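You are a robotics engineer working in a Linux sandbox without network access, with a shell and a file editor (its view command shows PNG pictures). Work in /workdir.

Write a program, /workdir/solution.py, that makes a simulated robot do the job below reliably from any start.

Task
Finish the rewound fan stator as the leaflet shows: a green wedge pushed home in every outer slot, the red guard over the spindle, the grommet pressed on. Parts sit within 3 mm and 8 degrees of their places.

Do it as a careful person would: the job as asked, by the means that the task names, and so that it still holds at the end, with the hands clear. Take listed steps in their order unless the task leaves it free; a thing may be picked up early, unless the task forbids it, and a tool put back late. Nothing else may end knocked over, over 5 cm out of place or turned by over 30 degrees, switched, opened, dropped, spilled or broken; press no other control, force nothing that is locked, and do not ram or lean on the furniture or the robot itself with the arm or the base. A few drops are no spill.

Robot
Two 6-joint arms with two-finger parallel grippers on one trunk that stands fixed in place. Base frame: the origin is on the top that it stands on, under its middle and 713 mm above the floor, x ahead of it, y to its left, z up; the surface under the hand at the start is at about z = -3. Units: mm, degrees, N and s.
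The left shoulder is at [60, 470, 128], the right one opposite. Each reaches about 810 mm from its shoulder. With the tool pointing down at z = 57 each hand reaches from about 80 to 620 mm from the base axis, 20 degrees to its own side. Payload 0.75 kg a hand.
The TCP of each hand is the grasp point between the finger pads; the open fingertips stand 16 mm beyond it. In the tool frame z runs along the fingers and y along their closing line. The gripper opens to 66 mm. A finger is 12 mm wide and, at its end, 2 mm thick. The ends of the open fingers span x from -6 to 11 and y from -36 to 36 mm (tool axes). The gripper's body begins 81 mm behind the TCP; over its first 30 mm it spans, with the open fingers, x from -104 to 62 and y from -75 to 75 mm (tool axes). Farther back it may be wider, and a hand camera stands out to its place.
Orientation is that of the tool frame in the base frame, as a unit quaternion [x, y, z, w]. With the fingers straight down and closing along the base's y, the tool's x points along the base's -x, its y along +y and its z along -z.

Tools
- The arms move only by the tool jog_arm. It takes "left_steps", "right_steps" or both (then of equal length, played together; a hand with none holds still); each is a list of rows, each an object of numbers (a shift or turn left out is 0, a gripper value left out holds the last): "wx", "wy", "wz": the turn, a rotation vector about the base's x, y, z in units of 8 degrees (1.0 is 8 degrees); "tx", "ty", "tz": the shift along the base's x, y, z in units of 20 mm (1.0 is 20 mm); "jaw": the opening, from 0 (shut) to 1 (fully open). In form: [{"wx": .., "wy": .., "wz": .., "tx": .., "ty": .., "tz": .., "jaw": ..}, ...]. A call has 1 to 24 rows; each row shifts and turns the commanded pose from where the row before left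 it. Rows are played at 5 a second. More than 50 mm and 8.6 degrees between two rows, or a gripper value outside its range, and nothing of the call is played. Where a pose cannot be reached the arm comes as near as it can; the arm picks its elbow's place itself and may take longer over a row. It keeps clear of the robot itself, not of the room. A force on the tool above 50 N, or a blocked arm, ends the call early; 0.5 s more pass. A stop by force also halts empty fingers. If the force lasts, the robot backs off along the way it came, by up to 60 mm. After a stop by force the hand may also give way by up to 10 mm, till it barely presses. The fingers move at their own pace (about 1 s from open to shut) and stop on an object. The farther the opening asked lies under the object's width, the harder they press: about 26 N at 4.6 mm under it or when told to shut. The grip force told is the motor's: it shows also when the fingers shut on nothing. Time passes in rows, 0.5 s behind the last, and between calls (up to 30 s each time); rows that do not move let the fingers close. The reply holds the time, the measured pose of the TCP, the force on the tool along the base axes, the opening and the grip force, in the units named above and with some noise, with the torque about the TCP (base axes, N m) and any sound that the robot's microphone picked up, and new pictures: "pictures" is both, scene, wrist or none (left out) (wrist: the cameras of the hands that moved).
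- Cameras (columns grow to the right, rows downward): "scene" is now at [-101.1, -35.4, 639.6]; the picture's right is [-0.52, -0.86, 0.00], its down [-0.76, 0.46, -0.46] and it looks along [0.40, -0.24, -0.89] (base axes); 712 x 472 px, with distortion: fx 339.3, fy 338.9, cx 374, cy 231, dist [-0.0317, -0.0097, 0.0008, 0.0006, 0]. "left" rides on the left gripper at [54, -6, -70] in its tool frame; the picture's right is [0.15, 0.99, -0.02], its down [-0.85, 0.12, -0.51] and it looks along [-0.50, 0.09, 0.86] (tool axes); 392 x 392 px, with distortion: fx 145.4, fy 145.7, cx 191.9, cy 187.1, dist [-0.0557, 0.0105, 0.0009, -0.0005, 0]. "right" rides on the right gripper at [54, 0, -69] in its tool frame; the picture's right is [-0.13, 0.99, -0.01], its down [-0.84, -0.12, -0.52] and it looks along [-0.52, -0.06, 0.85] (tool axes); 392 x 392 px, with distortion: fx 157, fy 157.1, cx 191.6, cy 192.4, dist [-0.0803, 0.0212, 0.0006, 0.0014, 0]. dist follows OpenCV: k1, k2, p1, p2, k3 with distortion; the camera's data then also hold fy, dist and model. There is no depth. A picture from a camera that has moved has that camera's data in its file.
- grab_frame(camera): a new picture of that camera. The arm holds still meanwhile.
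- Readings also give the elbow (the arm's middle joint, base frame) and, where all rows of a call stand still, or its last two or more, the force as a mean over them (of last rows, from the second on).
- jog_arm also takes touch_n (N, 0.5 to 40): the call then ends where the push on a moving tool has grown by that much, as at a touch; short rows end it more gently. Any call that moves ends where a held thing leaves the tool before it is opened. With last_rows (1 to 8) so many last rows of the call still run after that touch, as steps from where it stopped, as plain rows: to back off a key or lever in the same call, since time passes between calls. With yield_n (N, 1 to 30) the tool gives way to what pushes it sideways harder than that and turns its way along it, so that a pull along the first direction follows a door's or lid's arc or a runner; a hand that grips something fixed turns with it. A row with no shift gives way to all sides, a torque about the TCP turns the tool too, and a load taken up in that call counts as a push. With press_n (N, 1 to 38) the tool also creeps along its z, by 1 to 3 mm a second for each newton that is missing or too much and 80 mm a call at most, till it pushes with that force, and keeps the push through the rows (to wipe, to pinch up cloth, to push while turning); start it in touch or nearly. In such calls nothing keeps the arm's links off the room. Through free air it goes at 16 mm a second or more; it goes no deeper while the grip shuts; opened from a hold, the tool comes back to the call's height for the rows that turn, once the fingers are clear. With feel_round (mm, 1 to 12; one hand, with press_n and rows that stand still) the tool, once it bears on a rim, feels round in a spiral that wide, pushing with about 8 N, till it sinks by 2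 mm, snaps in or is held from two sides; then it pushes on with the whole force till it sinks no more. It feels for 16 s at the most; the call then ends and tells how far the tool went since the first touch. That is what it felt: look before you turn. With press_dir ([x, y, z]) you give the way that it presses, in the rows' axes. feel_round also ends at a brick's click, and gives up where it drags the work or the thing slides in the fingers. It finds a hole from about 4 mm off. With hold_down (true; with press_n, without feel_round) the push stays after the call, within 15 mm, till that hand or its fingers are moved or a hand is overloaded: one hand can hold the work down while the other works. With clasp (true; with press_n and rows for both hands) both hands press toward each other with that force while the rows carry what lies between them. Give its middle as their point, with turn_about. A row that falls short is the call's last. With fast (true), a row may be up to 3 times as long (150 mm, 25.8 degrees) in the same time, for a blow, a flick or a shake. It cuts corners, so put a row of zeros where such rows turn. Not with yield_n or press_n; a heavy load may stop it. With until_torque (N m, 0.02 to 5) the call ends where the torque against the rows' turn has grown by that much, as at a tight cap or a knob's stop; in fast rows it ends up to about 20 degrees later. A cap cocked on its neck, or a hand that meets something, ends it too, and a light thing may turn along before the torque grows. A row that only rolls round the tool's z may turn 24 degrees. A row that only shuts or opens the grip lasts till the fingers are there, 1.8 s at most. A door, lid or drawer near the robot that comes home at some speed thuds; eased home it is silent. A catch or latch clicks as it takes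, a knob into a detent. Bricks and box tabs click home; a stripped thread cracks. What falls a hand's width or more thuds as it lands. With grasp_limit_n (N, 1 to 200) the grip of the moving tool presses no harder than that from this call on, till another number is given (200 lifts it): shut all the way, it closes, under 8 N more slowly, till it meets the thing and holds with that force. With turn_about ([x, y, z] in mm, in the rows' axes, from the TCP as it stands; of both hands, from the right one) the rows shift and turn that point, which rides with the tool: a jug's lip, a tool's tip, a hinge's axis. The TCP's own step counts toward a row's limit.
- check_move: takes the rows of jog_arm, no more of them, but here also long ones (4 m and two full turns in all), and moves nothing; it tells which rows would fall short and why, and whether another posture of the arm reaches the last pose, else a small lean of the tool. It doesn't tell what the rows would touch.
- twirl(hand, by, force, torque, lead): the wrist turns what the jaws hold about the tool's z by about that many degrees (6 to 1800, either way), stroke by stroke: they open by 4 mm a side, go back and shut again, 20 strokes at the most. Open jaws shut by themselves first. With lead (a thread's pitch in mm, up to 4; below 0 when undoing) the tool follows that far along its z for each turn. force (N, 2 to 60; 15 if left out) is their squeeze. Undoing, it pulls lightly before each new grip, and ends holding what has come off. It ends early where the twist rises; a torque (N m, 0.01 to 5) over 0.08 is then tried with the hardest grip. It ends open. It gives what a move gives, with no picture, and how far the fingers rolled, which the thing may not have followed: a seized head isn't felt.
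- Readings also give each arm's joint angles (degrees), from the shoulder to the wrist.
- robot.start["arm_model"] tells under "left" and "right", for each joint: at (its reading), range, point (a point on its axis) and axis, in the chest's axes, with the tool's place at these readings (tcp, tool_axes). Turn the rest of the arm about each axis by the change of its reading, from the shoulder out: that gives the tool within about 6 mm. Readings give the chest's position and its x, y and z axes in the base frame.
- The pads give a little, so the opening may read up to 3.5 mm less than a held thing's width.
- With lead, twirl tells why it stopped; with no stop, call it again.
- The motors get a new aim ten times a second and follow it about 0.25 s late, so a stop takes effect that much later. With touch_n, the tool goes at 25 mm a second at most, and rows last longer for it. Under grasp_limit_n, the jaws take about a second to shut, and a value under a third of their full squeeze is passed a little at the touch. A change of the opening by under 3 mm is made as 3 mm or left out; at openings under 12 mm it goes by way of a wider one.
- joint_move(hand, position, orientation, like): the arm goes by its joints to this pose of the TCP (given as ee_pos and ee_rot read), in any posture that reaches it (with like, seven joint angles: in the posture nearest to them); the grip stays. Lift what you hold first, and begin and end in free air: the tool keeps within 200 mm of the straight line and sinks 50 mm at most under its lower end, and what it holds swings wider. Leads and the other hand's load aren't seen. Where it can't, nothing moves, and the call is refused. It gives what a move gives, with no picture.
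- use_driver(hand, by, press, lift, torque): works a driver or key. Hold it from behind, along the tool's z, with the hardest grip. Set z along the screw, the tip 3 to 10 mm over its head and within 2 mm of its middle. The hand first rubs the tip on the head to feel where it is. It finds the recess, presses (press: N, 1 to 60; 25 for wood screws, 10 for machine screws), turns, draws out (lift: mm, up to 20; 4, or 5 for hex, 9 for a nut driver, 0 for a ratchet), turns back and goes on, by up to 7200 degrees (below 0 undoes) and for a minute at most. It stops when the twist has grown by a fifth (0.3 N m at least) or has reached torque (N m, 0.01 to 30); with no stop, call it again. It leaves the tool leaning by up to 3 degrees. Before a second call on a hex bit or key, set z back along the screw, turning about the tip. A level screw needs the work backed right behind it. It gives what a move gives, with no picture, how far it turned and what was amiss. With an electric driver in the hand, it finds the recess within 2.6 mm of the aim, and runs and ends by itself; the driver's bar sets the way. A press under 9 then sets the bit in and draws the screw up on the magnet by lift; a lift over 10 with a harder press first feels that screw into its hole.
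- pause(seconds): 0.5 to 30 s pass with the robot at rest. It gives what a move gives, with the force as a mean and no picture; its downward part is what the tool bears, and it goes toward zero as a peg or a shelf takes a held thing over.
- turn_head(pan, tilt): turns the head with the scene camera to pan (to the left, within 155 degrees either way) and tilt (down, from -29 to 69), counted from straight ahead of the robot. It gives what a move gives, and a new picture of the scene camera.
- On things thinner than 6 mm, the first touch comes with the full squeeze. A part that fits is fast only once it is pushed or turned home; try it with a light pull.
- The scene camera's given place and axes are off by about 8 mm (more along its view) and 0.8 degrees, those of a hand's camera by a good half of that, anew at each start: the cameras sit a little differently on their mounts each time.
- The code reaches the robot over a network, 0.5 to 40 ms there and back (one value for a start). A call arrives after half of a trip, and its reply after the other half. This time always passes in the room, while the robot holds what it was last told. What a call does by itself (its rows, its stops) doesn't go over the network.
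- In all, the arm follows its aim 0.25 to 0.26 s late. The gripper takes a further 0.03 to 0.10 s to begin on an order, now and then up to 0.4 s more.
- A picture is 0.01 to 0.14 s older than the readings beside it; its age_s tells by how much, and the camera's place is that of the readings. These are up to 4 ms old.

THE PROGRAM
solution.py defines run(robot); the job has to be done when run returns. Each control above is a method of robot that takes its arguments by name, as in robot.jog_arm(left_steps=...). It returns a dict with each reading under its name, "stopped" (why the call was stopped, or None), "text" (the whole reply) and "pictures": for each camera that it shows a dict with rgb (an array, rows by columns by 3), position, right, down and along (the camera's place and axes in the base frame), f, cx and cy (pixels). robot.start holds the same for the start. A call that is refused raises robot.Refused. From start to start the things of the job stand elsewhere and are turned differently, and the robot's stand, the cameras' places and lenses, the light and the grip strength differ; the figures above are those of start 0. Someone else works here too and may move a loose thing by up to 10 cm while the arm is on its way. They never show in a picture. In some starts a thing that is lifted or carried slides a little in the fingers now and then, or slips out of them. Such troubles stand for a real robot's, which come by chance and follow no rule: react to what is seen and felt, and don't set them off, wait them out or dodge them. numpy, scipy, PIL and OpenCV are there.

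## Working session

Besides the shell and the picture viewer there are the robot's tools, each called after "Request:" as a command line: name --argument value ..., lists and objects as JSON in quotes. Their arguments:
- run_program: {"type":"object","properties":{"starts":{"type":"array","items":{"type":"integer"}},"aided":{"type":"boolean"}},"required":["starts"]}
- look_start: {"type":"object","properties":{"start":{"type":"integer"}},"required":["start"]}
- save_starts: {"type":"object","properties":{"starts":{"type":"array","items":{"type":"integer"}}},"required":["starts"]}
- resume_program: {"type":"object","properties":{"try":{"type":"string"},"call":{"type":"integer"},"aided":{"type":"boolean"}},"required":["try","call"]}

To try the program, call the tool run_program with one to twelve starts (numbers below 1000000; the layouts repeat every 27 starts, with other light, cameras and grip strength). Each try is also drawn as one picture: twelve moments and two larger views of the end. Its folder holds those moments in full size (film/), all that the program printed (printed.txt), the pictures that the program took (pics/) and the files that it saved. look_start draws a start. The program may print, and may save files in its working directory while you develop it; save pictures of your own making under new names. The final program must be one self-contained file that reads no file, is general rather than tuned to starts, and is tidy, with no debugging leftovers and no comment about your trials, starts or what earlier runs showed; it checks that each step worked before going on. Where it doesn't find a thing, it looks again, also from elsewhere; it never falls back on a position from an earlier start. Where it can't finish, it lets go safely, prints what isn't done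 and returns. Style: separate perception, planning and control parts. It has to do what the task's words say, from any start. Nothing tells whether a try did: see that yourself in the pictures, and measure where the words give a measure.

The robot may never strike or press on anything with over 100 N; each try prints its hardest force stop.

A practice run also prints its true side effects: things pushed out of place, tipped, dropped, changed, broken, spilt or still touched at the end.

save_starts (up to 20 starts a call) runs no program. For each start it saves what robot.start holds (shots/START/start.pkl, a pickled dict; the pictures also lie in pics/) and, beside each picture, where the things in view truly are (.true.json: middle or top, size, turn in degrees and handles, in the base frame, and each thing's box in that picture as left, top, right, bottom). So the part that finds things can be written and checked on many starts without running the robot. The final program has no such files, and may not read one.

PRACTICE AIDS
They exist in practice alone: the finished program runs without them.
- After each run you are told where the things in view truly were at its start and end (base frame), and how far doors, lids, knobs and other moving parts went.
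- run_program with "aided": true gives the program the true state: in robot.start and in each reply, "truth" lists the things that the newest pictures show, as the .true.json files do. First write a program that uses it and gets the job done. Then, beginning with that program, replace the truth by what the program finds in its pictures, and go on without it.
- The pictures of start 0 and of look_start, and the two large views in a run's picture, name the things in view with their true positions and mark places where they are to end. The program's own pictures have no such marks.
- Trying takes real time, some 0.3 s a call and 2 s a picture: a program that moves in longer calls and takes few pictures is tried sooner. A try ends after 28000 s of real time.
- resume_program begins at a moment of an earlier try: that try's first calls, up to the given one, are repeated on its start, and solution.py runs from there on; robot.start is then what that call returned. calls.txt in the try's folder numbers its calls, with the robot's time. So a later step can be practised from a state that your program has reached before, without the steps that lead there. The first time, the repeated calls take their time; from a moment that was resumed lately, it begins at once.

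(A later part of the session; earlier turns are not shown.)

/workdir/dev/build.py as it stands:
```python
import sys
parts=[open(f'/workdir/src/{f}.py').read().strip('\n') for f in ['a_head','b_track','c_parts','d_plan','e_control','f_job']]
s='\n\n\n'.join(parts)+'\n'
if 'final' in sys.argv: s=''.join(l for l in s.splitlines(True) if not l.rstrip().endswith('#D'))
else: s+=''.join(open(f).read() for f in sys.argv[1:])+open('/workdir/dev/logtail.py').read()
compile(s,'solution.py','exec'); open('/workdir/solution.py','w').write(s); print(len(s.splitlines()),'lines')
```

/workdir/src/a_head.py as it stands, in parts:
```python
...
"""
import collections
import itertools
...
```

```bash
cd /workdir && cat src/d_plan.py src/e_control.py
```

```text
# ======================================================================================
# Planning
# ======================================================================================

UPSIDE_DOWN = np.diag([-1.0, 1.0, -1.0])
Grasp = collections.namedtuple("Grasp", "tool opening")


def tool_at(tip, yaw, pitch=0.0, roll=0.0):
    """Pose of a tool with its fingertips at a place, leaning from straight down."""
    axes = turn(Z_AXIS * yaw) @ UPSIDE_DOWN @ turn(X_AXIS * roll) @ turn(Y_AXIS * pitch)
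    return pose(tip, axes) @ pose(-Fingers.TIP)


def heading(direction):
    return np.arctan2(direction[1], direction[0])


def gap_to_post(points, centre, radius, top):
    beyond = np.c_[np.hypot(*(points[:, :2] - centre[:2]).T) - radius, points[:, 2] - top]
    return np.linalg.norm(np.maximum(beyond, 0), axis=1) + np.minimum(beyond.max(1), 0)


def gap_to_block(points, centre, half, top):
    beyond = np.c_[np.abs(points[:, :2] - centre) - half, points[:, 2] - top]
    return np.linalg.norm(np.maximum(beyond, 0), axis=1) + np.minimum(beyond.max(1), 0)


@functools.lru_cache(maxsize=64)
def hand_outline(opening):
    """Points on the outside of fingers, gripper and wrist, in the tool's frame."""
    def frame(xs, ys, z, spacing):
        x, y = (np.linspace(*span, 2 + int((span[1] - span[0]) / spacing)) for span in (xs, ys))
        return [(a, b, z) for a in x for b in y if a in xs or b in ys]

    finger = []
    for rise in np.r_[0:30:3, 30:97:6]:
        outer = 1.7 + 0.46 * rise if rise < 50 else 42
        finger += frame((-1.5 - 0.36 * min(rise, 60), 8.5 + (0.19 if rise < 50 else 0.3) * rise),
                        (0, outer), Fingers.TIP[2] - rise, 4 + rise / 6)
    body = frame((-104, 62), (-75, 75), -81, 25) + frame((-104, 62), (-75, 75), -111, 40)
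    body += frame((-60, 30), (-40, 40), -81, 25) + frame((-50, 50), (-50, 50), -200, 50)
    return np.vstack([Fingers.placed(finger, 1, opening), Fingers.placed(finger, -1, opening), body])


class Bench:
    """Where everything is, in the board's frame."""
    LEAFLET_FOOT, LEAFLET_NORMAL = np.array([0, 90.0, -8.0]), unit(np.array([0, -0.81, 0.59]))
    MAST_RADIUS = 60.0

    def __init__(self, tracker):
        self.tracker = tracker
        self.loose_wedges, self.slotted_wedges, self.round_parts = [], {}, {}

    @property
    def wedges(self):
        stator = self.tracker.stator
        return self.loose_wedges + [stator @ wedge for wedge in self.slotted_wedges.values()]

    def slot(self, number, height):
        """Pose of a wedge in line with a slot, its nose at a height of the kit."""
        return (self.tracker.stator @ flat_pose(0, 0, 0, Kit.SLOT_ANGLES[number] - np.pi / 2)
                @ pose(np.array([0, Kit.SLOT_RADIUS, height]) * self.tracker.scale))

    def spindle(self, height):
        return raised(self.tracker.stator, height * self.tracker.scale)

    def gaps(self, points, except_for=None):
        """Distance of each point from the nearest thing."""
        scale, middle = self.tracker.scale, self.tracker.stator[:3, 3]
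        gaps = [points[:, 2] + Kit.BOARD_THICK * scale,
                (points - self.LEAFLET_FOOT) @ self.LEAFLET_NORMAL,
                gap_to_post(points, inverse(self.tracker.board)[:3, 3], self.MAST_RADIUS, 1e3),
                gap_to_post(points, middle, Kit.CORE_RADIUS * scale, Kit.COIL_TOP * scale),
                gap_to_post(points, middle, Kit.HUB_RADIUS * scale, Kit.SPINDLE_TOP * scale),
                scale * gap_to_block(points / scale, (0, 0), Kit.BOARD_HALF, 0)]
        gaps += [scale * gap_to_block(points / scale, rack, Kit.RACK_HALF, Kit.RACK_TOP)
                 for rack in Kit.RACKS]
        gaps += [gap_to_rod(points, wedge, Kit.WEDGE_LENGTH * scale - 2) - 3
                 for wedge in self.wedges if wedge is not except_for]
        gaps += [gap_to_post(points, part[:3, 3], shape.radius * scale, part[2, 3] + shape.height * scale)
                 for shape, part in self.round_parts.items() if part is not except_for]
        return np.min(gaps, 0)


class Planner:
    """Chooses grasps, ways of holding a part over its seat, and routes."""
    RISE, STRIDE, ROUTE_ROOM, GRASP_ROOM = 12.0, 30.0, 10.0, 3.5

    def __init__(self, tracker, bench):
        self.tracker, self.bench, self.chain = tracker, bench, tracker.chain

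    def room(self, tool, opening, load=(), except_for=None):
        """Least gap round the hand and its load, less what a slight lean could take of it."""
        points = np.vstack([hand_outline(round(opening)), *load])
        allowance = 0.04 * np.maximum(Fingers.TIP[2] - points[:, 2], 0)
        return (self.bench.gaps(apply(tool, points), except_for) - allowance).min()

    def best(self, options, except_for=None):
        """Of (cost, grasp) pairs, the reachable grasp that is cheapest once tight spots count."""
        best_cost, best = np.inf, None
        for cost, grasp in sorted(options, key=lambda option: option[0]):
            if cost >= best_cost:
                break
            room = min(self.room(raised(grasp.tool, height), grasp.opening, (), except_for)
                       for height in (0, 12))
            cost += 2 * max(self.GRASP_ROOM - room, 0) ** 2
            joints = self.tracker.joints_for(grasp.tool) if cost < best_cost and room > -3 else None
            if joints is not None:
                spare = np.abs(joints[:, None] - self.chain.limits).min() / DEG
                cost += 0.2 * abs(joints[5]) + (max(12 - spare, 0) / 6) ** 2
                if cost < best_cost:
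                    best_cost, best = cost, grasp
                    info = cost, room, joints / DEG  #D
        if best is None:
            raise Trouble("no pose of the hand is both clear and within reach")
        say('best', *info, best.opening, best.tool[:3, 2])  #D
        return best

    def grasp_standing_wedge(self, wedge, depth):
        """By the faces of its head. One that stands free may be squared up by the fingers."""
        tip = apply(wedge, Z_AXIS * (Kit.WEDGE_LENGTH * self.tracker.scale - depth))
        free = ground_height(*wedge[:2, 3] / self.tracker.scale) <= 0
        options = [((skew / 14) ** 2 + (pitch / 6) ** 2 + (roll / (4 if free else 1.5)) ** 2 + (12 - opening) / 3,
                    Grasp(tool_at(tip, heading(wedge[:3, 0]) + (flip + skew) * DEG, pitch * DEG, roll * DEG),
                          opening))
                   for flip, skew, pitch, roll, opening in itertools.product(
                       (0, 180), (0, 15, -15, 30, -30, 45, -45) if free else (0,),
                       (0, 6, -6, 12, -12, 20, -20), (0, 3, -3, 6, -6, 10, -10, 15, -15), (12, 9))]
        return self.best(options, wedge)

    def grasp_round_part(self, shape, part, height):
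        """By its waist; the hand leans only where the reach demands it."""
        tip = apply(part, Z_AXIS * height * self.tracker.scale)
        opening = 2 * shape.waist * self.tracker.scale + 12
        options = [((pitch / 10) ** 2, Grasp(tool_at(tip, yaw * DEG, pitch * DEG), opening))
                   for yaw in range(0, 360, 15) for pitch in range(-40, 41, 5)]
        return self.best(options, part)

    def present(self, seat, held, yaws, opening):
        """The seat, turned by whichever of the yaws suits the hand best for holding a part there."""
        seats = [seat @ flat_pose(0, 0, 0, yaw) for yaw in yaws]
        return self.best([(0, Grasp(each @ inverse(held), opening)) for each in seats]).tool @ held

    def within_reach(self, tool):
        """Joints for a pose, leaning the tool outward about its fingertips as far as needed."""
        tip = apply(tool, Fingers.TIP)
        axis = unit(np.cross(tip - apply(inverse(self.tracker.board), self.chain.points[0]), Z_AXIS))
        for lean in np.arange(0, 50, 1.5) * DEG:
            joints = self.tracker.joints_for(pose(tip, turn(axis * lean) @ tool[:3, :3]) @ pose(-Fingers.TIP))
            if joints is not None:
                return joints
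        raise Trouble("a place is out of the arm's reach")

    def line(self, start, goal, stride):
        """Joints that take the fingertips from one pose to another on a straight line."""
        start, goal = start @ pose(Fingers.TIP), goal @ pose(Fingers.TIP)
        way = difference(goal, start)
        count = 1 + int(max(np.linalg.norm(way[:3]) / stride, np.linalg.norm(way[3:]) / (5 * DEG)))
        return [self.within_reach(pose(start[:3, 3] + part * way[:3], turn(part * way[3:]) @ start[:3, :3])
                                  @ pose(-Fingers.TIP)) for part in np.arange(1, count + 1) / count]

    def route(self, joints, goal, opening, load=()):
        """Joints that lead up as far as needed, across, and down to the goal."""
        start = self.tracker.tool(joints)
        for height in max(start[2, 3], goal[2, 3]) + self.RISE * np.arange(16):
            first, last = (raised(end, height - end[2, 3]) for end in (start, goal))
            ends = self.within_reach(first), self.within_reach(last)
            count = 1 + int(max(np.linalg.norm(last[:3, 3] - first[:3, 3]) / self.STRIDE,
                                np.abs(ends[1] - ends[0]).max() / (7 * DEG)))
            rooms = [self.room(self.tracker.tool(each), opening, load)
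                     for each in np.linspace(*ends, 3 * count + 1)]
            if min(rooms) >= min(self.ROUTE_ROOM, 2.0 * count - 4):
                return [*self.line(start, first, self.RISE), *np.linspace(*ends, count + 1),
                        *self.line(last, goal, self.RISE)]
        raise Trouble("there is no clear way for the hand")
# ======================================================================================
# Control
# ======================================================================================

class Stopped(Trouble):
    """The robot itself ended a move early."""


class Arm:
    """One arm, steered joint by joint so that sag and friction can be allowed for."""
    STIFFNESS = np.array([43.0, 265.0, 227.0, 78.0, 37.0, 10.4]) * 1e3
    MOST_ROWS, ROW_SHIFT, ROW_TURN = 24, 20.0, 8 * DEG

    def __init__(self, robot, side):
        self.robot, self.side, self.chain = robot, side, Chain(robot.start, side)
        self.learned = np.zeros((2, 6))
        self._note(robot.start)
        self.command = self.joints

    def _note(self, reading):
        self.reading, self.joints = reading, self.chain.joints_of(reading)
        self.opening = reading[self.side + "_opening"]
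        self.heard = reading["text"].partition("heard:")[2]

    def swing_to(self, goal):
        """Go to a pose by the robot's own joint move, which also pins down the command."""
        self._note(self.robot.joint_move(
            hand=self.side, position=goal[:3, 3].tolist(), like=list(self.reading[self.side + "_joint angles"]),
            orientation=Rotation.from_matrix(goal[:3, :3]).as_quat().tolist()))
        solved = self.chain.solve(goal, self.joints)
        self.command = self.joints if solved is None or self.reading["stopped"] else solved

    def lead(self, joints, ways):
        """How far the command must lead joints that go up (1), down (-1) or stay (0)."""
        load = self.chain.gravity(joints)[1]
        middle = np.array([0, -0.3 - 0.165 * load, -0.2, 0, 0, 0]) * DEG
        half = np.array([0.15, 0.42 + 0.095 * load, 0.38, 0.15, 0.25, 0.17]) * DEG
        low, high = middle - half + self.learned[0], middle + half + self.learned[1]
        return (high + low) / 2 + ways * np.maximum(high - low, 0) / 2

    def send(self, commands, opening=None, rests=2, **options):
        """Play joint commands, one a row, and let the arm come to rest."""
        rows, last = [], self.chain.forward(self.command)
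        for goal in map(self.chain.forward, commands):
            step = difference(goal, last) / np.repeat([self.ROW_SHIFT, self.ROW_TURN], 3)
            parts = 1 + int(max(np.linalg.norm(step[:3]) / 2.4, np.linalg.norm(step[3:]) / 1.05))
            rows += [dict(zip(("tx", "ty", "tz", "wx", "wy", "wz"), (step / parts).tolist()))] * parts
            last = goal
        rows += [{"tx": 0.0}] * rests
        if opening is not None:
            rows[0] = dict(rows[0], jaw=float(np.clip(opening / Fingers.FULL_OPENING, 0, 1)))
        while rows:
            batch, rows = rows[:self.MOST_ROWS], rows[self.MOST_ROWS:]
            self._note(self.robot.jog_arm(**{self.side + "_steps": batch}, **({} if rows else options)))
            if self.reading["stopped"]:
                self.command = self.joints
                raise Stopped(self.reading["stopped"])
        if len(commands):
            self.command = commands[-1]

    def follow(self, path, **options):
        """Move along joint readings, easing into the last, and learn from the miss there."""
        path = [self.joints, *path]
        path = [later for earlier, later in zip(path, path[1:]) if np.abs(later - earlier).max() > 1e-4]
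        path = [self.joints] * 2 + path
        path[-1:] = [path[-1] + rest * (path[-2] - path[-1]) for rest in (0.4, 0.1, 0)]
        steps = np.diff(path[1:], axis=0)
        ways = np.sign(steps) * (np.abs(steps) > 0.02 * np.abs(steps).max(1, keepdims=True))
        self.send([joints + self.lead(joints, way) for joints, way in zip(path[2:], ways)], **options)
        swept = (path[-1] - path[-min(len(path), 6)]) * ways[-1] > 1 * DEG
        miss = 0.15 * swept * np.clip(path[-1] - self.joints, -0.5 * DEG, 0.5 * DEG)
        say('   follow', ways[-1] * swept, (path[-1] - self.joints) / DEG)  #D
        self.learned = np.clip(self.learned + miss * [ways[-1] < 0, ways[-1] > 0], -0.5 * DEG, 0.5 * DEG)

    def shift(self, step, rows=2):
        """Move some joints a little, while the others stay slack."""
        path = [self.joints + step * part for part in np.arange(1, rows + 1) / rows]
        self.send([joints + self.lead(joints, np.sign(step)) for joints in path])

    def relax(self, **options):
        """Take the tension out of the joints, where they stand."""
        self.send([self.joints + self.lead(self.joints, 0)], **options)


class Hand:
    """The working arm, moved by true poses in the board's frame."""
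    JUMP = np.array([0.17, 0.0, 0.3, 0.42, 0.3, 0.4]) * DEG
    SHOULDER = np.eye(6)[1]
    SUBSETS = np.array(list(itertools.product((0, 1), (1,), *[(0, 1)] * 4)))

    def __init__(self, arm, tracker, planner):
        self.arm, self.tracker, self.planner = arm, tracker, planner

    @property
    def pose(self):
        return self.tracker.tool(self.arm.joints)

    def picture(self):
        if self.arm.side not in self.arm.reading["pictures"]:
            self.arm.send([], rests=1, pictures="wrist")
        picture = Picture(self.arm.reading["pictures"][self.arm.side], self.arm.chain, self.arm.reading)
        self.tracker.place(picture)
        return picture

    def travel(self, goal, load=(), **options):
        opening = max(self.arm.opening, options.get("opening", 0))
        self.arm.follow(self.planner.route(self.arm.joints, goal, opening, load), **options)

    def slide(self, goal, stride, **options):
        self.arm.follow(self.planner.line(self.pose, goal, stride), **options)

    def lift(self, height, stride=4.0, **options):
        self.slide(raised(self.pose, height), stride, **options)

    def set_jaws(self, opening, **options):
        self.arm.relax(rests=1)
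        self.arm.send([], opening=opening, rests=4, **options)

    def miss(self, goal, point):
        """Shift of a point of the tool, and turn, still needed to be at the goal (base axes)."""
        board = self.tracker.board
        return difference(board @ goal @ pose(point), board @ self.pose @ pose(point))

    def aim(self, goal, point, within):
        """Set the joints so that lowering the shoulder alone lands the point at the goal.

        Sticky joints move in jumps, so the few are chosen whose jumps add up best.
        """
        weights = 1 / np.r_[0.2, 0.2, 0.02, [0.8 * DEG] * 3]
        for attempt in range(10):
            slopes = self.arm.chain.jacobian(self.arm.joints, point) * weights[:, None]
            wanted, choices = self.miss(goal, point) * weights, []
            off = np.hypot(*((wanted - slopes[:, 1] * wanted[2] / slopes[2, 1]) / weights)[:2])
            say('   aim', round(off, 2))  #D
            if off < within * (1 + 0.08 * attempt):
                return
            for used in self.SUBSETS[1:]:
                step = np.linalg.lstsq(slopes * used, wanted, rcond=None)[0]
                step = np.sign(step) * np.maximum(np.abs(step), self.JUMP) * used
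                scatter = ((0.3 * slopes * self.JUMP * used) ** 2).sum()
                choices.append((((wanted - slopes @ step) ** 2).sum() + scatter, step))
            step = min(choices, key=lambda choice: choice[0])[1] * (1 - self.SHOULDER)
            before = self.arm.joints  #D
            self.arm.shift(step - 0.2 * self.JUMP * np.sign(step))
            say('   shift', step / DEG, (self.arm.joints - before) / DEG)  #D

    def lower(self, goal, point):
        """Lower the point to the goal's height by the shoulder alone, which keeps the aim."""
        drop = min(self.miss(goal, point)[2], -0.01)
        rate = self.arm.chain.jacobian(self.arm.joints, point)[2, 1]
        self.arm.shift(self.SHOULDER * drop / rate, rows=2 + int(-drop / 1.5))

    def press(self, goal, point, force):
        """Head for a goal just below, leaning on the point with this much force (N) to spare."""
        joints = self.planner.within_reach(goal)
        slopes = self.arm.chain.jacobian(joints, point)
        ways = np.clip(np.linalg.solve(slopes, -np.eye(6)[2]) / (0.02 * DEG), -1, 1)
        command = joints + self.arm.lead(joints, ways) - force * slopes[2] / Arm.STIFFNESS
        self.arm.send(np.linspace(self.arm.command, command, 4)[1:])

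    def push(self, goal, point, most_force, stride=1.6):
        """Push straight down to the goal, harder only while the point stalls, until a snap.

        Returns how far short of the goal it ended and whether something snapped home.
        """
        force, short = 0.0, -self.miss(goal, point)[2]
        for _ in range(120):
            if short < 0.5 or force > most_force:
                break
            self.press(raised(goal, max(short - stride, -0.5)), point, force)
            before, short = short, -self.miss(goal, point)[2]
            say('   push', round(force, 1), self.miss(goal, point)[:3], self.arm.reading['right_mean force'], self.arm.opening, self.arm.heard)  #D
            if "snap" in self.arm.heard or "click" in self.arm.heard:
                return short, True
            if before - short < 0.6:
                force += 1.0 + 0.15 * force
            elif before - short > stride + 0.6:
                force *= 0.6
        return short, False
```

```bash
cd /workdir && cat src/f_job.py; cat dev/ed.py dev/off.py dev/mont.py
```

```text
# ======================================================================================
# The job
# ======================================================================================

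class Job:
    """The leaflet's steps in their order, each checked before the next one begins."""
    # Places of the fingertips over the board, with the tool's yaw and lean in degrees.
    VIEWS = [(0, 10, 200, 90, 0), (30, 0, 160, 180, 0), (140, 20, 155, 110, 0), (150, 15, 90, 90, 0),
             (185, 25, 95, 125, 10), (150, -10, 100, 65, -10), (-120, 10, 160, 210, 0),
             (-150, 15, 90, 90, 0), (-175, 25, 100, 135, -10), (-150, 30, 100, 65, 10),
             (0, 50, 160, 90, 0)]
    WEDGE_GRIP, HOVER = 5.0, 9.0

    def __init__(self, robot):
        self.robot = robot
        self.arm = Arm(robot, "right")

    def prepare(self):
        """Clear the left arm away, find the board, and learn the right arm's errors."""
        left = Arm(self.robot, "left")
        x, y, z = self.robot.start["left_ee_pos"]
        if y < 350:
            for place in ((x, y, max(z, 330)), (300, 420, 330)):
                left.swing_to(pose(place, UPSIDE_DOWN))
        first = Picture(self.robot.start["pictures"]["right"], self.arm.chain, self.robot.start)
        self.tracker = Tracker(self.arm.chain, first, self.locate_board())
        self.bench = Bench(self.tracker)
        self.planner = Planner(self.tracker, self.bench)
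        self.hand = Hand(self.arm, self.tracker, self.planner)
        self.arm.swing_to(self.arm.chain.pose_of(self.robot.start))
        self.robot.tag = 'survey'  #D
        pictures = []
        for view in self.VIEWS:
            pictures.append(self.view_from(*view))
            self.tracker.catch(pictures[-1])
        self.robot.tag = ''  #D
        matched = self.tracker.revise(pictures)
        if len(matched) < len(pictures) - 3 or not self.tracker.absorb_fingers(pictures):
            raise Trouble("the hand camera's pictures don't match the work")
        for picture in matched:
            self.tracker.absorb(picture, (2, 2))
        self.scale = self.tracker.scale
        self.wedge_finder = WedgeFinder(self.scale, matched)
        self.finders = {shape: RoundFinder(shape, self.scale) for shape in (Kit.GUARD, Kit.GROMMET)}
        self.take_stock(matched)

    def locate_board(self):
        picture = self.robot.start["pictures"]["scene"]
        for pan, tilt in ((-30, 55), (0, 55), (-55, 55), (-30, 65)):
            score, x, y, yaw = search_board(Picture(picture), (280, -100, 5), 300,
                                            np.arange(-135, -44, 2.5) * DEG, 1.06)
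            if score > 0.45:
                return x, y, 5, yaw
            picture = self.robot.turn_head(pan=pan, tilt=tilt)["pictures"]["scene"]
        raise Trouble("the board is not to be seen")

    def view_from(self, x, y, z, yaw, lean):
        self.hand.travel(tool_at((x, y, z), yaw * DEG, lean * DEG), opening=Fingers.FULL_OPENING,
                         pictures="wrist")
        return self.hand.picture()

    def look(self):
        """A picture from where the hand is, matched to the work."""
        picture = self.hand.picture()
        self.tracker.loosen(0.15, 0.05 * DEG, 0.3 * DEG)
        if not self.tracker.absorb(picture):
            say('LOST', picture.quality)  #D
            raise Trouble("the work is not where it was")
        say('  look', picture.quality, self.tracker.state[20:23], self.tracker.state[25:27], self.tracker.state[[23, 27]] / DEG)  #D
        return picture

    def take_stock(self, pictures):
        self.bench.loose_wedges = self.wedge_finder.find_all(pictures)
        found = {shape: finder.find(pictures) for shape, finder in self.finders.items()}
        self.bench.round_parts = {shape: part for shape, part in found.items() if part is not None}

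    def pick_wedge(self, wedge):
        """Take a standing wedge by its head; returns its pose in the tool's frame."""
        grasp = self.planner.grasp_standing_wedge(wedge, self.WEDGE_GRIP)
        self.hand.travel(raised(grasp.tool, 22), opening=grasp.opening, pictures="wrist")
        self.bench.loose_wedges = [other for other in self.bench.loose_wedges if other is not wedge]
        seen, likeness = self.wedge_finder.measure(
            [self.look()], wedge, np.array([1, 1, 0.1, 0, 0, 4 * DEG]), self.bench.wedges)
        say(' hover', round(likeness, 2), difference(seen, wedge) * [1, 1, 1, 57, 57, 57])  #D
        if likeness < 0.6:
            raise Trouble("a wedge is no longer where it stood")
        goal = seen @ inverse(wedge) @ grasp.tool
        self.hand.slide(raised(goal, 3), 3.0)
        self.hand.aim(goal, Fingers.TIP, 0.7)
        self.hand.lower(goal, Fingers.TIP)
        self.hand.set_jaws(0, grasp_limit_n=200)
        say(' shut', self.arm.opening, self.arm.reading['right_grip_force'], self.hand.miss(goal, Fingers.TIP)[:3])  #D
        if not 0.4 < self.arm.opening < 3.5:
            raise Trouble("the fingers didn't close on the wedge's faces")
        local = inverse(self.hand.pose) @ seen
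        along = unit(local[:3, 2] * (1, 0, 1))
        head = apply(local, Z_AXIS * self.wedge_finder.skin.length) * (1, 0, 1)
        held = pose(head - along * self.wedge_finder.skin.length, np.c_[np.cross(Y_AXIS, along), Y_AXIS, along])
        self.hand.lift(16, 2.5)
        self.hand.lift(30, 8.0, pictures="wrist")
        return self.check_held_wedge(held)

    def check_held_wedge(self, held):
        picture = self.look()
        seen, likeness = self.wedge_finder.measure(
            [picture], picture.tool @ held, np.array([0.7, 0.3, 0.7, 1.5 * DEG, 2 * DEG, 0]),
            self.bench.wedges, pivot=Z_AXIS * (self.wedge_finder.skin.length - 3))
        say(' held', round(likeness, 2), held[:3, 3], difference(inverse(picture.tool) @ seen, held) * [1, 1, 1, 57, 57, 57], self.arm.opening)  #D
        if likeness < 0.5 or self.arm.opening < 0.4:
            raise Trouble("the wedge has left the fingers")
        return inverse(picture.tool) @ seen

    def insert_wedge(self, number, held):
        above = raised(self.bench.slot(number, Kit.CORE_TOP), self.HOVER)
        flip = inverse(above) @ self.planner.present(above, held, (0, np.pi), 7)
        load = [apply(held, np.outer(np.arange(0, 30, 5), Z_AXIS))]
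        self.arm.swing_to(self.arm.chain.forward(self.arm.command))
        self.hand.travel(raised(above @ flip @ inverse(held), 10), load)
        for aside in (0, 0, 1.2, -1.2, 2.4, -2.4):
            self.hand.slide(above @ flip @ inverse(held), 3.0, pictures="wrist")
            held = self.check_held_wedge(held)
            nose = held[:3, 3]
            mouth = self.bench.slot(number, Kit.CORE_TOP) @ pose(X_AXIS * aside) @ flip @ inverse(held)
            self.hand.aim(raised(mouth, -1), nose, 0.55)
            self.hand.lower(raised(mouth, -1.5), nose)
            if self.hand.push(raised(mouth, -6), nose, 2.5)[0] < 2:
                break
            say(' RIM', aside)  #D
            self.hand.lift(16, 3.0)
        else:
            raise Trouble("the wedge doesn't enter its slot")
        home = raised(mouth, (Kit.WEDGE_HOME - Kit.CORE_TOP) * self.scale)
        short, snapped = self.hand.push(raised(home, -3), nose, 28)
        say(' pushed', round(short - 3, 1), snapped)  #D
        self.hand.set_jaws(7)
        self.hand.lift(24, pictures="wrist")
        picture = self.look()
        seat = self.bench.slot(number, Kit.WEDGE_HOME)
        seen, likeness = self.wedge_finder.measure([picture], seat, np.array([0.3, 0.5, 4, 1 * DEG, 0.5 * DEG, 2 * DEG]), self.bench.wedges)
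        say(' seated', round(likeness, 2), (inverse(seat) @ seen)[:3, 3])  #D
        self.bench.slotted_wedges[number] = inverse(self.tracker.stator) @ seen

    def pick_round_part(self, shape, height, squeeze):
        part, finder = self.bench.round_parts[shape], self.finders[shape]
        grasp = self.planner.grasp_round_part(shape, part, height)
        self.hand.travel(raised(grasp.tool, 30), opening=grasp.opening, pictures="wrist")
        seen, likeness = finder.measure([self.look()], part, np.array([2, 2, 0.1, 0, 0, 0]))
        say(' hover', round(likeness, 2), difference(seen, part)[:3])  #D
        if likeness < 0.6:
            raise Trouble(f"the {shape.name} is no longer where it lay")
        del self.bench.round_parts[shape]
        goal = seen @ inverse(part) @ grasp.tool
        self.hand.slide(raised(goal, 3), 3.0)
        self.hand.aim(goal, Fingers.TIP, 0.8)
        self.hand.lower(goal, Fingers.TIP)
        self.hand.set_jaws(0, grasp_limit_n=squeeze)
        say(' shut', self.arm.opening, 2 * shape.waist * self.scale, self.arm.reading['right_grip_force'], self.hand.miss(goal, Fingers.TIP)[:3])  #D
        held = inverse(self.hand.pose) @ pose(seen[:3, 3])
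        held[1, 3] = 0
        self.hand.lift(45, 6.0, pictures="wrist")
        return self.check_held_round_part(shape, held)

    def check_held_round_part(self, shape, held):
        picture = self.look()
        seen, likeness = self.finders[shape].measure([picture], picture.tool @ held, np.array([0.7, 0.7, 0.5, 1.5 * DEG, 1.5 * DEG, 0]))
        say(' held', round(likeness, 2), held[:3, 3], difference(inverse(picture.tool) @ seen, held) * [1, 1, 1, 57, 57, 57], self.arm.opening)  #D
        return inverse(picture.tool) @ seen if likeness > 0.5 else held

    def fit_round_part(self, shape, held, home, force):
        above = self.planner.present(raised(self.bench.spindle(Kit.SPINDLE_TOP), self.HOVER), held,
                                     np.arange(24) * 15 * DEG, self.arm.opening)
        load = [apply(held, np.vstack([ring(16) * shape.radius * self.scale * part for part in (0.4, 1)]))]
        self.arm.swing_to(self.arm.chain.forward(self.arm.command))
        self.hand.travel(raised(above @ inverse(held), 10), load)
        self.hand.slide(above @ inverse(held), 3.0, pictures="wrist")
        held = self.check_held_round_part(shape, held)
        point = held[:3, 3]
        mouth = pose(self.bench.spindle(Kit.SPINDLE_TOP)[:3, 3], above[:3, :3]) @ inverse(held)
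        self.hand.aim(raised(mouth, -1), point, 0.55)
        self.hand.lower(raised(mouth, -1.5), point)
        say(self.hand.push(raised(mouth, (home - Kit.SPINDLE_TOP) * self.scale - 3), point, force))  #D
        self.look()
        self.hand.set_jaws(self.arm.opening + 10, grasp_limit_n=200)
        self.hand.slide(raised(mouth, 25), 6.0, pictures="wrist")
        seen, likeness = self.finders[shape].measure([self.look()], self.bench.spindle(home), np.array([0.5, 0.5, 4, 1 * DEG, 1 * DEG, 0]))
        say(' seated', round(likeness, 2), seen[:3, 3] / self.scale)  #D

    def work(self):
        self.prepare()
        for number in range(12):
            say('SLOT', number)  #D
            wedge = min(self.bench.loose_wedges, key=lambda wedge: (ground_height(*wedge[:2, 3] / self.scale), -wedge[0, 3]))
            self.insert_wedge(number, self.pick_wedge(wedge))
        say('GUARD')  #D
        held = self.pick_round_part(Kit.GUARD, 9.0, 200)
        self.tracker.covered |= {Outline.HOLE, Outline.BORE}
        self.fit_round_part(Kit.GUARD, held, Kit.CORE_TOP, 6)
        say('GROMMET')  #D
        self.fit_round_part(Kit.GROMMET, self.pick_round_part(Kit.GROMMET, 4.0, 200), Kit.SPINDLE_TOP - 11, 25)
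        self.view_from(0, 30, 190, 90, 0)
        self.view_from(0, -40, 190, 90, 20)


def run(robot):
    Job(robot).work()
class Ed:
    def __init__(s,f): s.f='/workdir/src/'+f; s.s=open(s.f).read()
    def __call__(s,a,b,n=1):
        assert s.s.count(a)==n,(a,s.s.count(a)); s.s=s.s.replace(a,b); open(s.f,'w').write(s.s)
    def between(s,a,b,new):
        i=s.s.index(a); j=s.s.index(b,i) if b else len(s.s); s.s=s.s[:i]+new+s.s[j:]; open(s.f,'w').write(s.s)
import pickle,sys,time,json,glob,os
exec(''.join(open(f'src/{f}.py').read() for f in ['a_head','b_track','c_parts']))
np.set_printoptions(precision=2,suppress=True,linewidth=200,legacy="1.25"); say=print
sys.path.insert(0,'dev')
from cam import mont
def survey(run):
    L=pickle.load(open(f'runs/{run}/log.pkl','rb')); st=L[0][2]; ch=Chain(st,'right')
    m=search_board(Picture(st['pictures']['scene']),(280,-100,5),300,np.arange(-135,-44,2.5)*DEG,1.06)
    P=[Picture(o['pictures']['right'],ch,o) for n,k,o in L if o.get('tag')=='survey' and o['pictures']]
    tr=Tracker(ch,P[0],(m[1],m[2],5,m[3]))
    for p in P: tr.catch(p)
    Q=tr.revise(P); tr.absorb_fingers(P)
    for p in Q: tr.absorb(p,(2,2))
    T={}
    for n,k,o in L[:14]:
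        for t in o.get('truth') or []: T[t['name'],tuple(t['centre'])]=t
    B=[t for t in T.values() if t['name']=='wedging board'][0]; Bi=inverse(flat_pose(*B['centre'][:2],B['foot_top_z'][0]+8*tr.scale,B['yaw']*DEG))
    things=[(t['name'],apply(Bi,t['centre']),t['yaw']-B['yaw'],t['size']) for t in T.values() if 'yaw' in t]
    return L,tr,Q,things
import sys
from PIL import Image, ImageDraw
# usage: mont.py out cols scale files... (file may have :x0,y0,x1,y1)
out,cols,sc=sys.argv[1],int(sys.argv[2]),float(sys.argv[3]); ims=[]
for f in sys.argv[4:]:
    box=None
    if ':' in f: f,b=f.split(':'); box=tuple(map(int,b.split(',')))
    im=Image.open(f).convert('RGB')
    if box: im=im.crop(box)
    im=im.resize((int(im.width*sc),int(im.height*sc)),Image.BICUBIC); ImageDraw.Draw(im).text((2,2),f.split('/')[-1],fill=(255,255,0)); ims.append(im)
w=max(i.width for i in ims);h=max(i.height for i in ims)
W=Image.new('RGB',(w*cols,h*((len(ims)+cols-1)//cols)))
for i,im in enumerate(ims): W.paste(im,((i%cols)*w,(i//cols)*h))
W.save(out)
```

```bash
cd /workdir && sed -i 's/^import collections$/import collections\nimport functools/' src/a_head.py && python - <<'E'
s=open('dev/build.py').read()
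s=s.replace("if 'final' in sys.argv:","exec(compile(s,'check','exec'),{})\nif 'final' in sys.argv:")
open('dev/build.py','w').write(s)
E
python dev/build.py; python -m pyflakes solution.py 2>&1 | head
```

```text
1503 lines
python3.13: No module named pyflakes
```

Request:
run_program --starts '[1]' --aided true

```text
start 1: the program crashed; ended at 290 s after 140 calls; force stops 0; side effects: none; picture: runs/014_start1/film.png
truly, at the start (base frame, mm): red guard disc middle [152.0, 83.0, 11.0], turned 162.0 degrees; black rubber grommet middle [229.0, -363.0, 10.0], turned 61.0 degrees; green slot wedge middle [194.0, -227.0, 19.0], turned -130.0 degrees; green slot wedge middle [182.0, -262.0, 19.0], turned -85.0 degrees; green slot wedge middle [185.0, -294.0, 19.0], turned 95.0 degrees; green slot wedge middle [234.0, -222.0, 19.0], turned 111.0 degrees; green slot wedge middle [203.0, -265.0, 19.0], turned 89.0 degrees; green slot wedge middle [248.0, -279.0, 19.0], turned 85.0 degrees; stator leaflet middle [395.0, -106.0, 126.0], turned -85.0 degrees; rewound fan stator middle [192.0, -128.0, 56.0], turned -85.0 degrees; wedging board middle [192.0, -128.0, 14.0], turned -85.0 degrees; ball bearing middle [646.0, 208.0, 59.0], turned -85.0 degrees; part wound stator middle [646.0, 206.0, 54.0], turned -85.0 degrees
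truly, at the end (base frame, mm): red guard disc middle [152.0, 83.0, 11.0], turned 162.0 degrees; black rubber grommet middle [229.0, -363.0, 10.0], turned 61.0 degrees; green slot wedge middle [220.0, -5.0, 19.0], turned 78.0 degrees; green slot wedge middle [201.0, 6.0, 19.0], turned 95.0 degrees; green slot wedge middle [200.0, 52.0, 19.0], turned -97.0 degrees; green slot wedge middle [247.0, -140.0, 47.0], turned 168.0 degrees; green slot wedge middle [185.0, -294.0, 19.0], turned 95.0 degrees; green slot wedge middle [245.0, -111.0, 47.0], turned -162.0 degrees; green slot wedge middle [234.0, -166.0, 47.0], turned 139.0 degrees; green slot wedge middle [209.0, -182.0, 47.0], turned 108.0 degrees; rewound fan stator middle [191.0, -128.0, 56.0], turned -87.0 degrees; wedging board middle [191.0, -128.0, 14.0], turned -85.0 degrees; stator leaflet middle [395.0, -106.0, 126.0], turned -85.0 degrees; work cloth middle [530.0, 124.0, -4.0], its own corners [[218.0, 497.0, -3.0], [334.0, -310.0, -4.0], [805.0, -209.0, -5.0], [735.0, 524.0, -3.0]], 100% lying open; ball bearing middle [646.0, 208.0, 59.0], turned -85.0 degrees; part wound stator middle [646.0, 206.0, 54.0], turned -85.0 degrees
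Traceback (most recent call last):
  File "solution.py", line 1501, in run
    _run(r)
    ~~~~^^^
  File "solution.py", line 1466, in run
    Job(robot).work()
    ~~~~~~~~~~~~~~~^^
  File "solution.py", line 1454, in work
    self.insert_wedge(number, self.pick_wedge(wedge))
                              ~~~~~~~~~~~~~~~^^^^^^^
  File "solution.py", line 1341, in pick_wedge
    self.hand.travel(raised(grasp.tool, 22), opening=grasp.opening, pictures="wrist")
    ~~~~~~~~~~~~~~~~^^^^^^^^^^^^^^^^^^^^^^^^^^^^^^^^^^^^^^^^^^^^^^^^^^^^^^^^^^^^^^^^^
  File "solution.py", line 1187, in travel
    self.arm.follow(self.planner.route(self.arm.joints, goal, opening, load), **options)
                    ~~~~~~~~~~~~~~~~~~^^^^^^^^^^^^^^^^^^^^^^^^^^^^^^^^^^^^^^
  File "solution.py", line 1078, in route
    raise Trouble("there is no clear way for the hand")
<run_path>.Trouble: there is no clear way for the hand
```

```bash
cd /workdir && grep -v "follow\|shift\|cloud" runs/014_start1/out.txt | cut -c1-190 | head -150
```

```text
14 fingers 57 0.12915773315627382
14 guard [(array([-213.62,  -22.35,   -0.02]), 0.99), (array([-213.62,  -22.35,   -0.02]), 0.99), (array([53.67, -2.13, 47.8 ]), 0.14), (array([ 60.88, -36.53,  45.54]), 0.15)]
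14 grommet [(array([237.65,  18.36,  -0.16]), 1.0), (array([147.65,  -0.41,  -0.82]), 0.29), (array([-218.33,  -23.52,   -0.87]), 0.24), (array([-111.95,   32.97,   -0.45]), 0.29)]
14 SLOT 0
14 best 0.1845331140431825 12.69845283298866 [ 46.09  -5.08 133.42  -1.11  50.57  52.86] 12 [ 0.  0. -1.]
15   look (58, 59) [ 183.93 -126.53    5.02] [-0.   -0.13] [-84.97   0.02]
15  hover 0.99 [ 0.03 -0.09 -0.    0.   -0.    3.4 ]
16    aim 1.36
17    aim 0.23
20  shut 1.3 25.2 [-0.02 -0.63 -1.2 ]
22   look (94, 94) [ 184.2  -126.51    5.11] [-0.03 -0.14] [-84.98   0.02]
22  held 0.98 [ 3.47  0.   43.84] [ 0.02 -0.37  0.28  0.95  0.4   0.  ] 1.1
22 best 0.14384537014354312 31.624072158630817 [ 62.73  -1.28 116.43  -0.51  63.01  41.21] 7 [-0.02 -0.   -1.  ]
25   look (179, 182) [ 184.13 -126.63    5.41] [-0.01 -0.12] [-84.95   0.16]
25  held 0.91 [ 3.49 -0.37 44.12] [-0.93  0.06  0.51 -0.2  -1.48 -0.02] 1.1
25    aim 0.34
27    push 0.0 [-1.02 -0.27 -4.24] [0.89, 2.83, 4.73] 1.1 
28    push 0.0 [-1.11 -0.44 -3.51] [0.5, 2.44, 4.94] 1.1 
29    push 0.0 [-1.11 -0.44 -3.51] [0.85, 2.31, 4.75] 1.1 
30    push 1.0 [-1.03 -0.16 -2.59] [0.68, 2.22, 4.93] 1.1 
31    push 1.0 [-1.12 -0.13 -1.72] [0.8, 2.36, 5.07] 1.1 
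32    push 1.0 [-1.13 -0.04 -0.8 ] [0.65, 2.46, 5.29] 1.1 
33    push 1.0 [-0.94 -0.03  0.09] [0.6, 2.2, 5.08] 1.1 
34    push 0.0 [ -0.79  -0.14 -16.29] [0.29, 0.66, 5.47] 1.1 
35    push 0.0 [ -1.25  -0.44 -15.9 ] [0.67, 1.9, 6.28] 1.3 
36    push 1.0 [ -1.36  -0.46 -15.46] [0.63, 2.1, 7.05] 1.3 
37    push 2.1 [ -0.76  -0.43 -13.86] [2.26, 3.33, 6.58] 1.3 
38    push 2.1 [ -1.15  -0.42 -13.04] [1.86, 2.33, 6.8] 1.1 
39    push 2.1 [ -0.77  -0.14 -12.05] [1.23, 1.11, 6.78] 1.1 
40    push 2.1 [ -1.25  -0.12 -11.06] [1.28, 1.46, 7.27] 1.1 
41    push 2.1 [ -1.26  -0.03 -10.37] [1.16, 1.49, 7.23] 1.1 
42    push 2.1 [-1.18 -0.03 -9.24] [1.9, 2.65, 6.89] 1.1 
43    push 2.1 [-1.17 -0.12 -8.73] [0.26, 0.54, 8.1] 1.1 
44    push 3.5 [-1.28 -0.23 -7.39] [0.43, -0.2, 8.37] 1.3 
45    push 3.5 [-1.08 -0.12 -7.01] [-0.4, -1.49, 8.93] 1.1 
46    push 5.0 [-0.82  0.08 -6.51] [0.38, -0.03, 11.77] 1.1 
47    push 6.7 [-0.81  0.18 -4.99] [1.57, 2.78, 11.3] 1.3 
48    push 6.7 [-0.82  0.1  -3.27] [1.39, 2.99, 11.3] 1.3  snap
48  pushed 0.3 True
51   look (151, 155) [ 184.16 -126.67    5.44] [-0.03 -0.11] [-84.93   0.05]
51  seated 0.98 [-0.1   0.02 -0.75]
51 SLOT 1
51 best 0.19107071680862794 12.808938978444969 [ 55.63  -8.21 136.88  -1.26  50.35  54.74] 12 [ 0.  0. -1.]
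52   look (69, 70) [ 184.27 -126.92    5.34] [-0.05 -0.11] [-84.95   0.05]
52  hover 0.99 [-0.19 -0.01 -0.01 -0.    0.   -2.87]
53    aim 0.88
54    aim 0.34
57  shut 1.3 25.7 [0.6  1.3  0.97]
59   look (96, 97) [ 184.32 -126.83    5.35] [-0.08 -0.13] [-84.99   0.05]
59  held 0.96 [ 2.7   0.   41.62] [-0.64 -0.03  0.04  0.46 -0.65  0.01] 1.1
59 best 0.03166568817807898 29.123279626273913 [ 60.66   4.92 109.39  -0.38  66.08   9.07] 7 [ 0.01 -0.02 -1.  ]
62   look (119, 120) [ 184.21 -126.81    5.37] [-0.07 -0.11] [-84.99  -0.05]
62  held 0.86 [ 2.06 -0.03 41.66] [-0.93  0.02 -0.   -0.07 -0.81 -0.01] 1.1
62    aim 0.34
64    push 0.0 [-0.54 -0.67 -2.79] [2.57, 5.22, 3.72] 1.1 
65    push 0.0 [-0.59 -0.37 -1.09] [1.78, 3.78, 4.51] 1.1 
66    push 0.0 [-0.7  -0.48 -0.44] [1.21, 2.89, 5.54] 1.1 
67    push 0.0 [ -0.71  -0.6  -17.62] [1.07, 2.41, 5.71] 1.1 
68    push 1.0 [ -0.85  -0.69 -17.24] [0.97, 2.02, 5.94] 1.1 
69    push 2.1 [ -0.55  -0.34 -15.5 ] [2.48, 3.57, 6.53] 1.1 
70    push 2.1 [ -0.5   -0.33 -14.58] [2.3, 3.13, 6.99] 1.1 
71    push 2.1 [ -0.56  -0.13 -13.49] [1.43, 1.31, 6.82] 1.1 
72    push 2.1 [ -0.7   -0.41 -12.3 ] [2.01, 3.2, 6.75] 1.1 
73    push 2.1 [ -0.51  -0.22 -11.77] [1.08, 2.88, 6.77] 1.1 
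74    push 3.5 [ -0.89  -0.38 -10.35] [2.07, 2.95, 7.35] 1.1 
75    push 3.5 [-0.23 -0.39 -9.44] [1.6, 2.53, 9.61] 1.1 
76    push 3.5 [-0.29 -0.41 -8.95] [1.35, 2.52, 9.79] 1.1 
77    push 5.0 [-0.37 -0.21 -8.45] [1.81, 2.96, 10.63] 1.1 
78    push 6.7 [-0.43  0.31 -6.16] [2.28, 1.5, 10.05] 1.1 
79    push 4.0 [-0.53  0.06 -4.42] [1.37, 2.32, 10.75] 1.1  snap
79  pushed 1.4 True
82   look (110, 111) [ 184.09 -126.8     5.41] [-0.07 -0.11] [-84.98  -0.4 ]
82  seated 0.98 [-0.01  0.31 -0.96]
82 SLOT 2
82 best 0.2692418968664631 11.155390706947909 [ 63.17  -3.55 131.67  -1.28  50.73 -77.13] 12 [ 0.  0. -1.]
83   look (95, 97) [ 184.43 -127.09    5.5 ] [-0.1  -0.15] [-85.    -0.38]
83  hover 0.97 [-0.05  0.22 -0.    0.   -0.   -0.11]
84    aim 0.24
87  shut 1.3 26.5 [-1.   -0.28  0.17]
89   look (103, 104) [ 184.57 -126.99    5.57] [-0.12 -0.16] [-84.98  -0.38]
89  held 0.88 [ 2.97  0.   42.45] [-0.36  0.09 -0.16  0.12  0.03  0.  ] 1.1
89 best 0.06734756084458703 29.87396513884181 [ 61.56   9.12 103.58  -1.22  66.66 -19.29] 7 [ 0. -0. -1.]
92   look (85, 85) [ 184.5  -126.91    5.59] [-0.12 -0.17] [-84.98  -0.55]
92  held 0.86 [ 2.62  0.09 42.29] [-0.09 -0.06 -0.24 -0.51  1.75  0.  ] 1.1
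92    aim 1.63
93    aim 0.69
94    aim 0.85
95    aim 0.95
96    aim 0.6
98    push 0.0 [-0.26  0.51  4.52] [6.34, 11.3, 2.53] 1.3 
99    push 0.0 [-0.46  0.05 -8.48] [4.42, 7.98, 8.07] 1.1 
100    push 0.0 [-0.59  0.12 -6.96] [1.19, 3.6, 8.44] 1.1 
101    push 0.0 [-0.48 -0.05 -6.01] [2.63, 4.78, 9.61] 1.1  snap
101  pushed 3.0 True
104   look (92, 92) [ 184.44 -127.03    5.6 ] [-0.1  -0.19] [-84.98  -0.92]
104  seated 0.97 [-0.06  0.1  -1.14]
104 SLOT 3
104 best 0.11351207836396292 15.907833282438196 [ 55.57   1.04 126.15  -1.22  51.87  32.52] 12 [ 0.  0. -1.]
105   look (94, 94) [ 184.48 -127.      5.73] [-0.02 -0.16] [-85.01  -1.07]
105  hover 0.99 [-0.4   0.09 -0.01 -0.   -0.   -1.74]
106    aim 0.79
107    aim 0.37
110  shut 1.3 26.4 [-0.3   0.74 -0.47]
112   look (131, 131) [ 184.52 -126.95    5.77] [ 0.01 -0.15] [-84.97  -1.13]
112  held 0.98 [ 3.28  0.   43.07] [-0.33  0.04  0.41  0.15 -0.35  0.  ] 1.1
112 best 0.15893285059034667 30.978715427633773 [ 64.38  13.69  96.88  -1.95  69.31 -45.53] 7 [ 0.02  0.   -1.  ]
115   look (109, 111) [ 184.45 -126.85    5.77] [ 0.01 -0.13] [-84.97  -1.24]
115  held 0.83 [ 2.96  0.04 43.48] [-1.22 -0.32 -0.19 -0.02 -0.5  -0.  ] 1.1
115    aim 0.81
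116    aim 0.51
118    push 0.0 [ 0.07 -1.1  -3.58] [1.7, 6.0, 4.12] 1.1 
119    push 0.0 [ 0.24 -0.68 -2.18] [0.99, 3.78, 3.82] 1.1 
120    push 0.0 [ 0.1  -1.09 -1.46] [1.21, 3.45, 4.15] 1.1 
121    push 0.0 [ 0.1  -1.09 -1.14] [1.04, 3.9, 4.79] 1.1 
122    push 1.0 [-0.04 -0.85 -0.37] [0.96, 3.07, 4.8] 1.1 
123    push 0.0 [ -0.05  -0.88 -17.66] [0.92, 2.36, 5.23] 1.1 
124    push 1.0 [ -0.01  -1.01 -16.57] [1.31, 4.97, 5.47] 1.1 
125    push 1.0 [ -0.06  -0.96 -16.04] [-0.14, 0.78, 5.49] 1.1 
126    push 2.1 [  0.12  -0.89 -15.02] [1.06, 3.82, 5.69] 1.1 
127    push 2.1 [ -0.04  -0.85 -14.09] [0.89, 3.46, 6.19] 1.1 
128    push 2.1 [ -0.    -0.89 -12.79] [0.3, 2.53, 5.4] 1.1 
129    push 2.1 [  0.04  -0.77 -11.81] [1.28, 4.1, 5.78] 1.1 
130    push 2.1 [  0.13  -0.76 -11.3 ] [1.2, 4.17, 6.16] 1.1 
131    push 3.5 [ 0.18 -0.28 -9.58] [-0.53, -0.48, 4.56] 1.3 
132    push 3.5 [ 0.18 -0.27 -9.2 ] [0.26, 1.94, 7.04] 1.3 
133    push 5.0 [ 0.17 -0.18 -7.78] [1.76, 3.65, 8.26] 1.3 
134    push 5.0 [ 0.26 -0.39 -7.07] [1.8, 4.12, 9.26] 1.3 
135    push 5.0 [ 0.25 -0.2  -6.39] [1.95, 3.9, 9.4] 1.1 
136    push 5.0 [ 0.25 -0.21 -6.37] [1.78, 3.81, 9.17] 1.1 
137    push 6.7 [ 0.04 -0.39 -4.47] [1.75, 3.98, 9.29] 1.1  snap
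137  pushed 1.5 True
140   look (117, 118) [ 184.41 -127.02    5.79] [ 0.03 -0.12] [-84.97  -1.4 ]
140  seated 0.95 [-0.04  0.26 -0.71]
140 SLOT 4
140 best 10.753598089424734 2.4643559560433803 [79.27 26.65 88.77 -6.33 72.36 60.31] 9 [ 0.17  0.04 -0.98]
```

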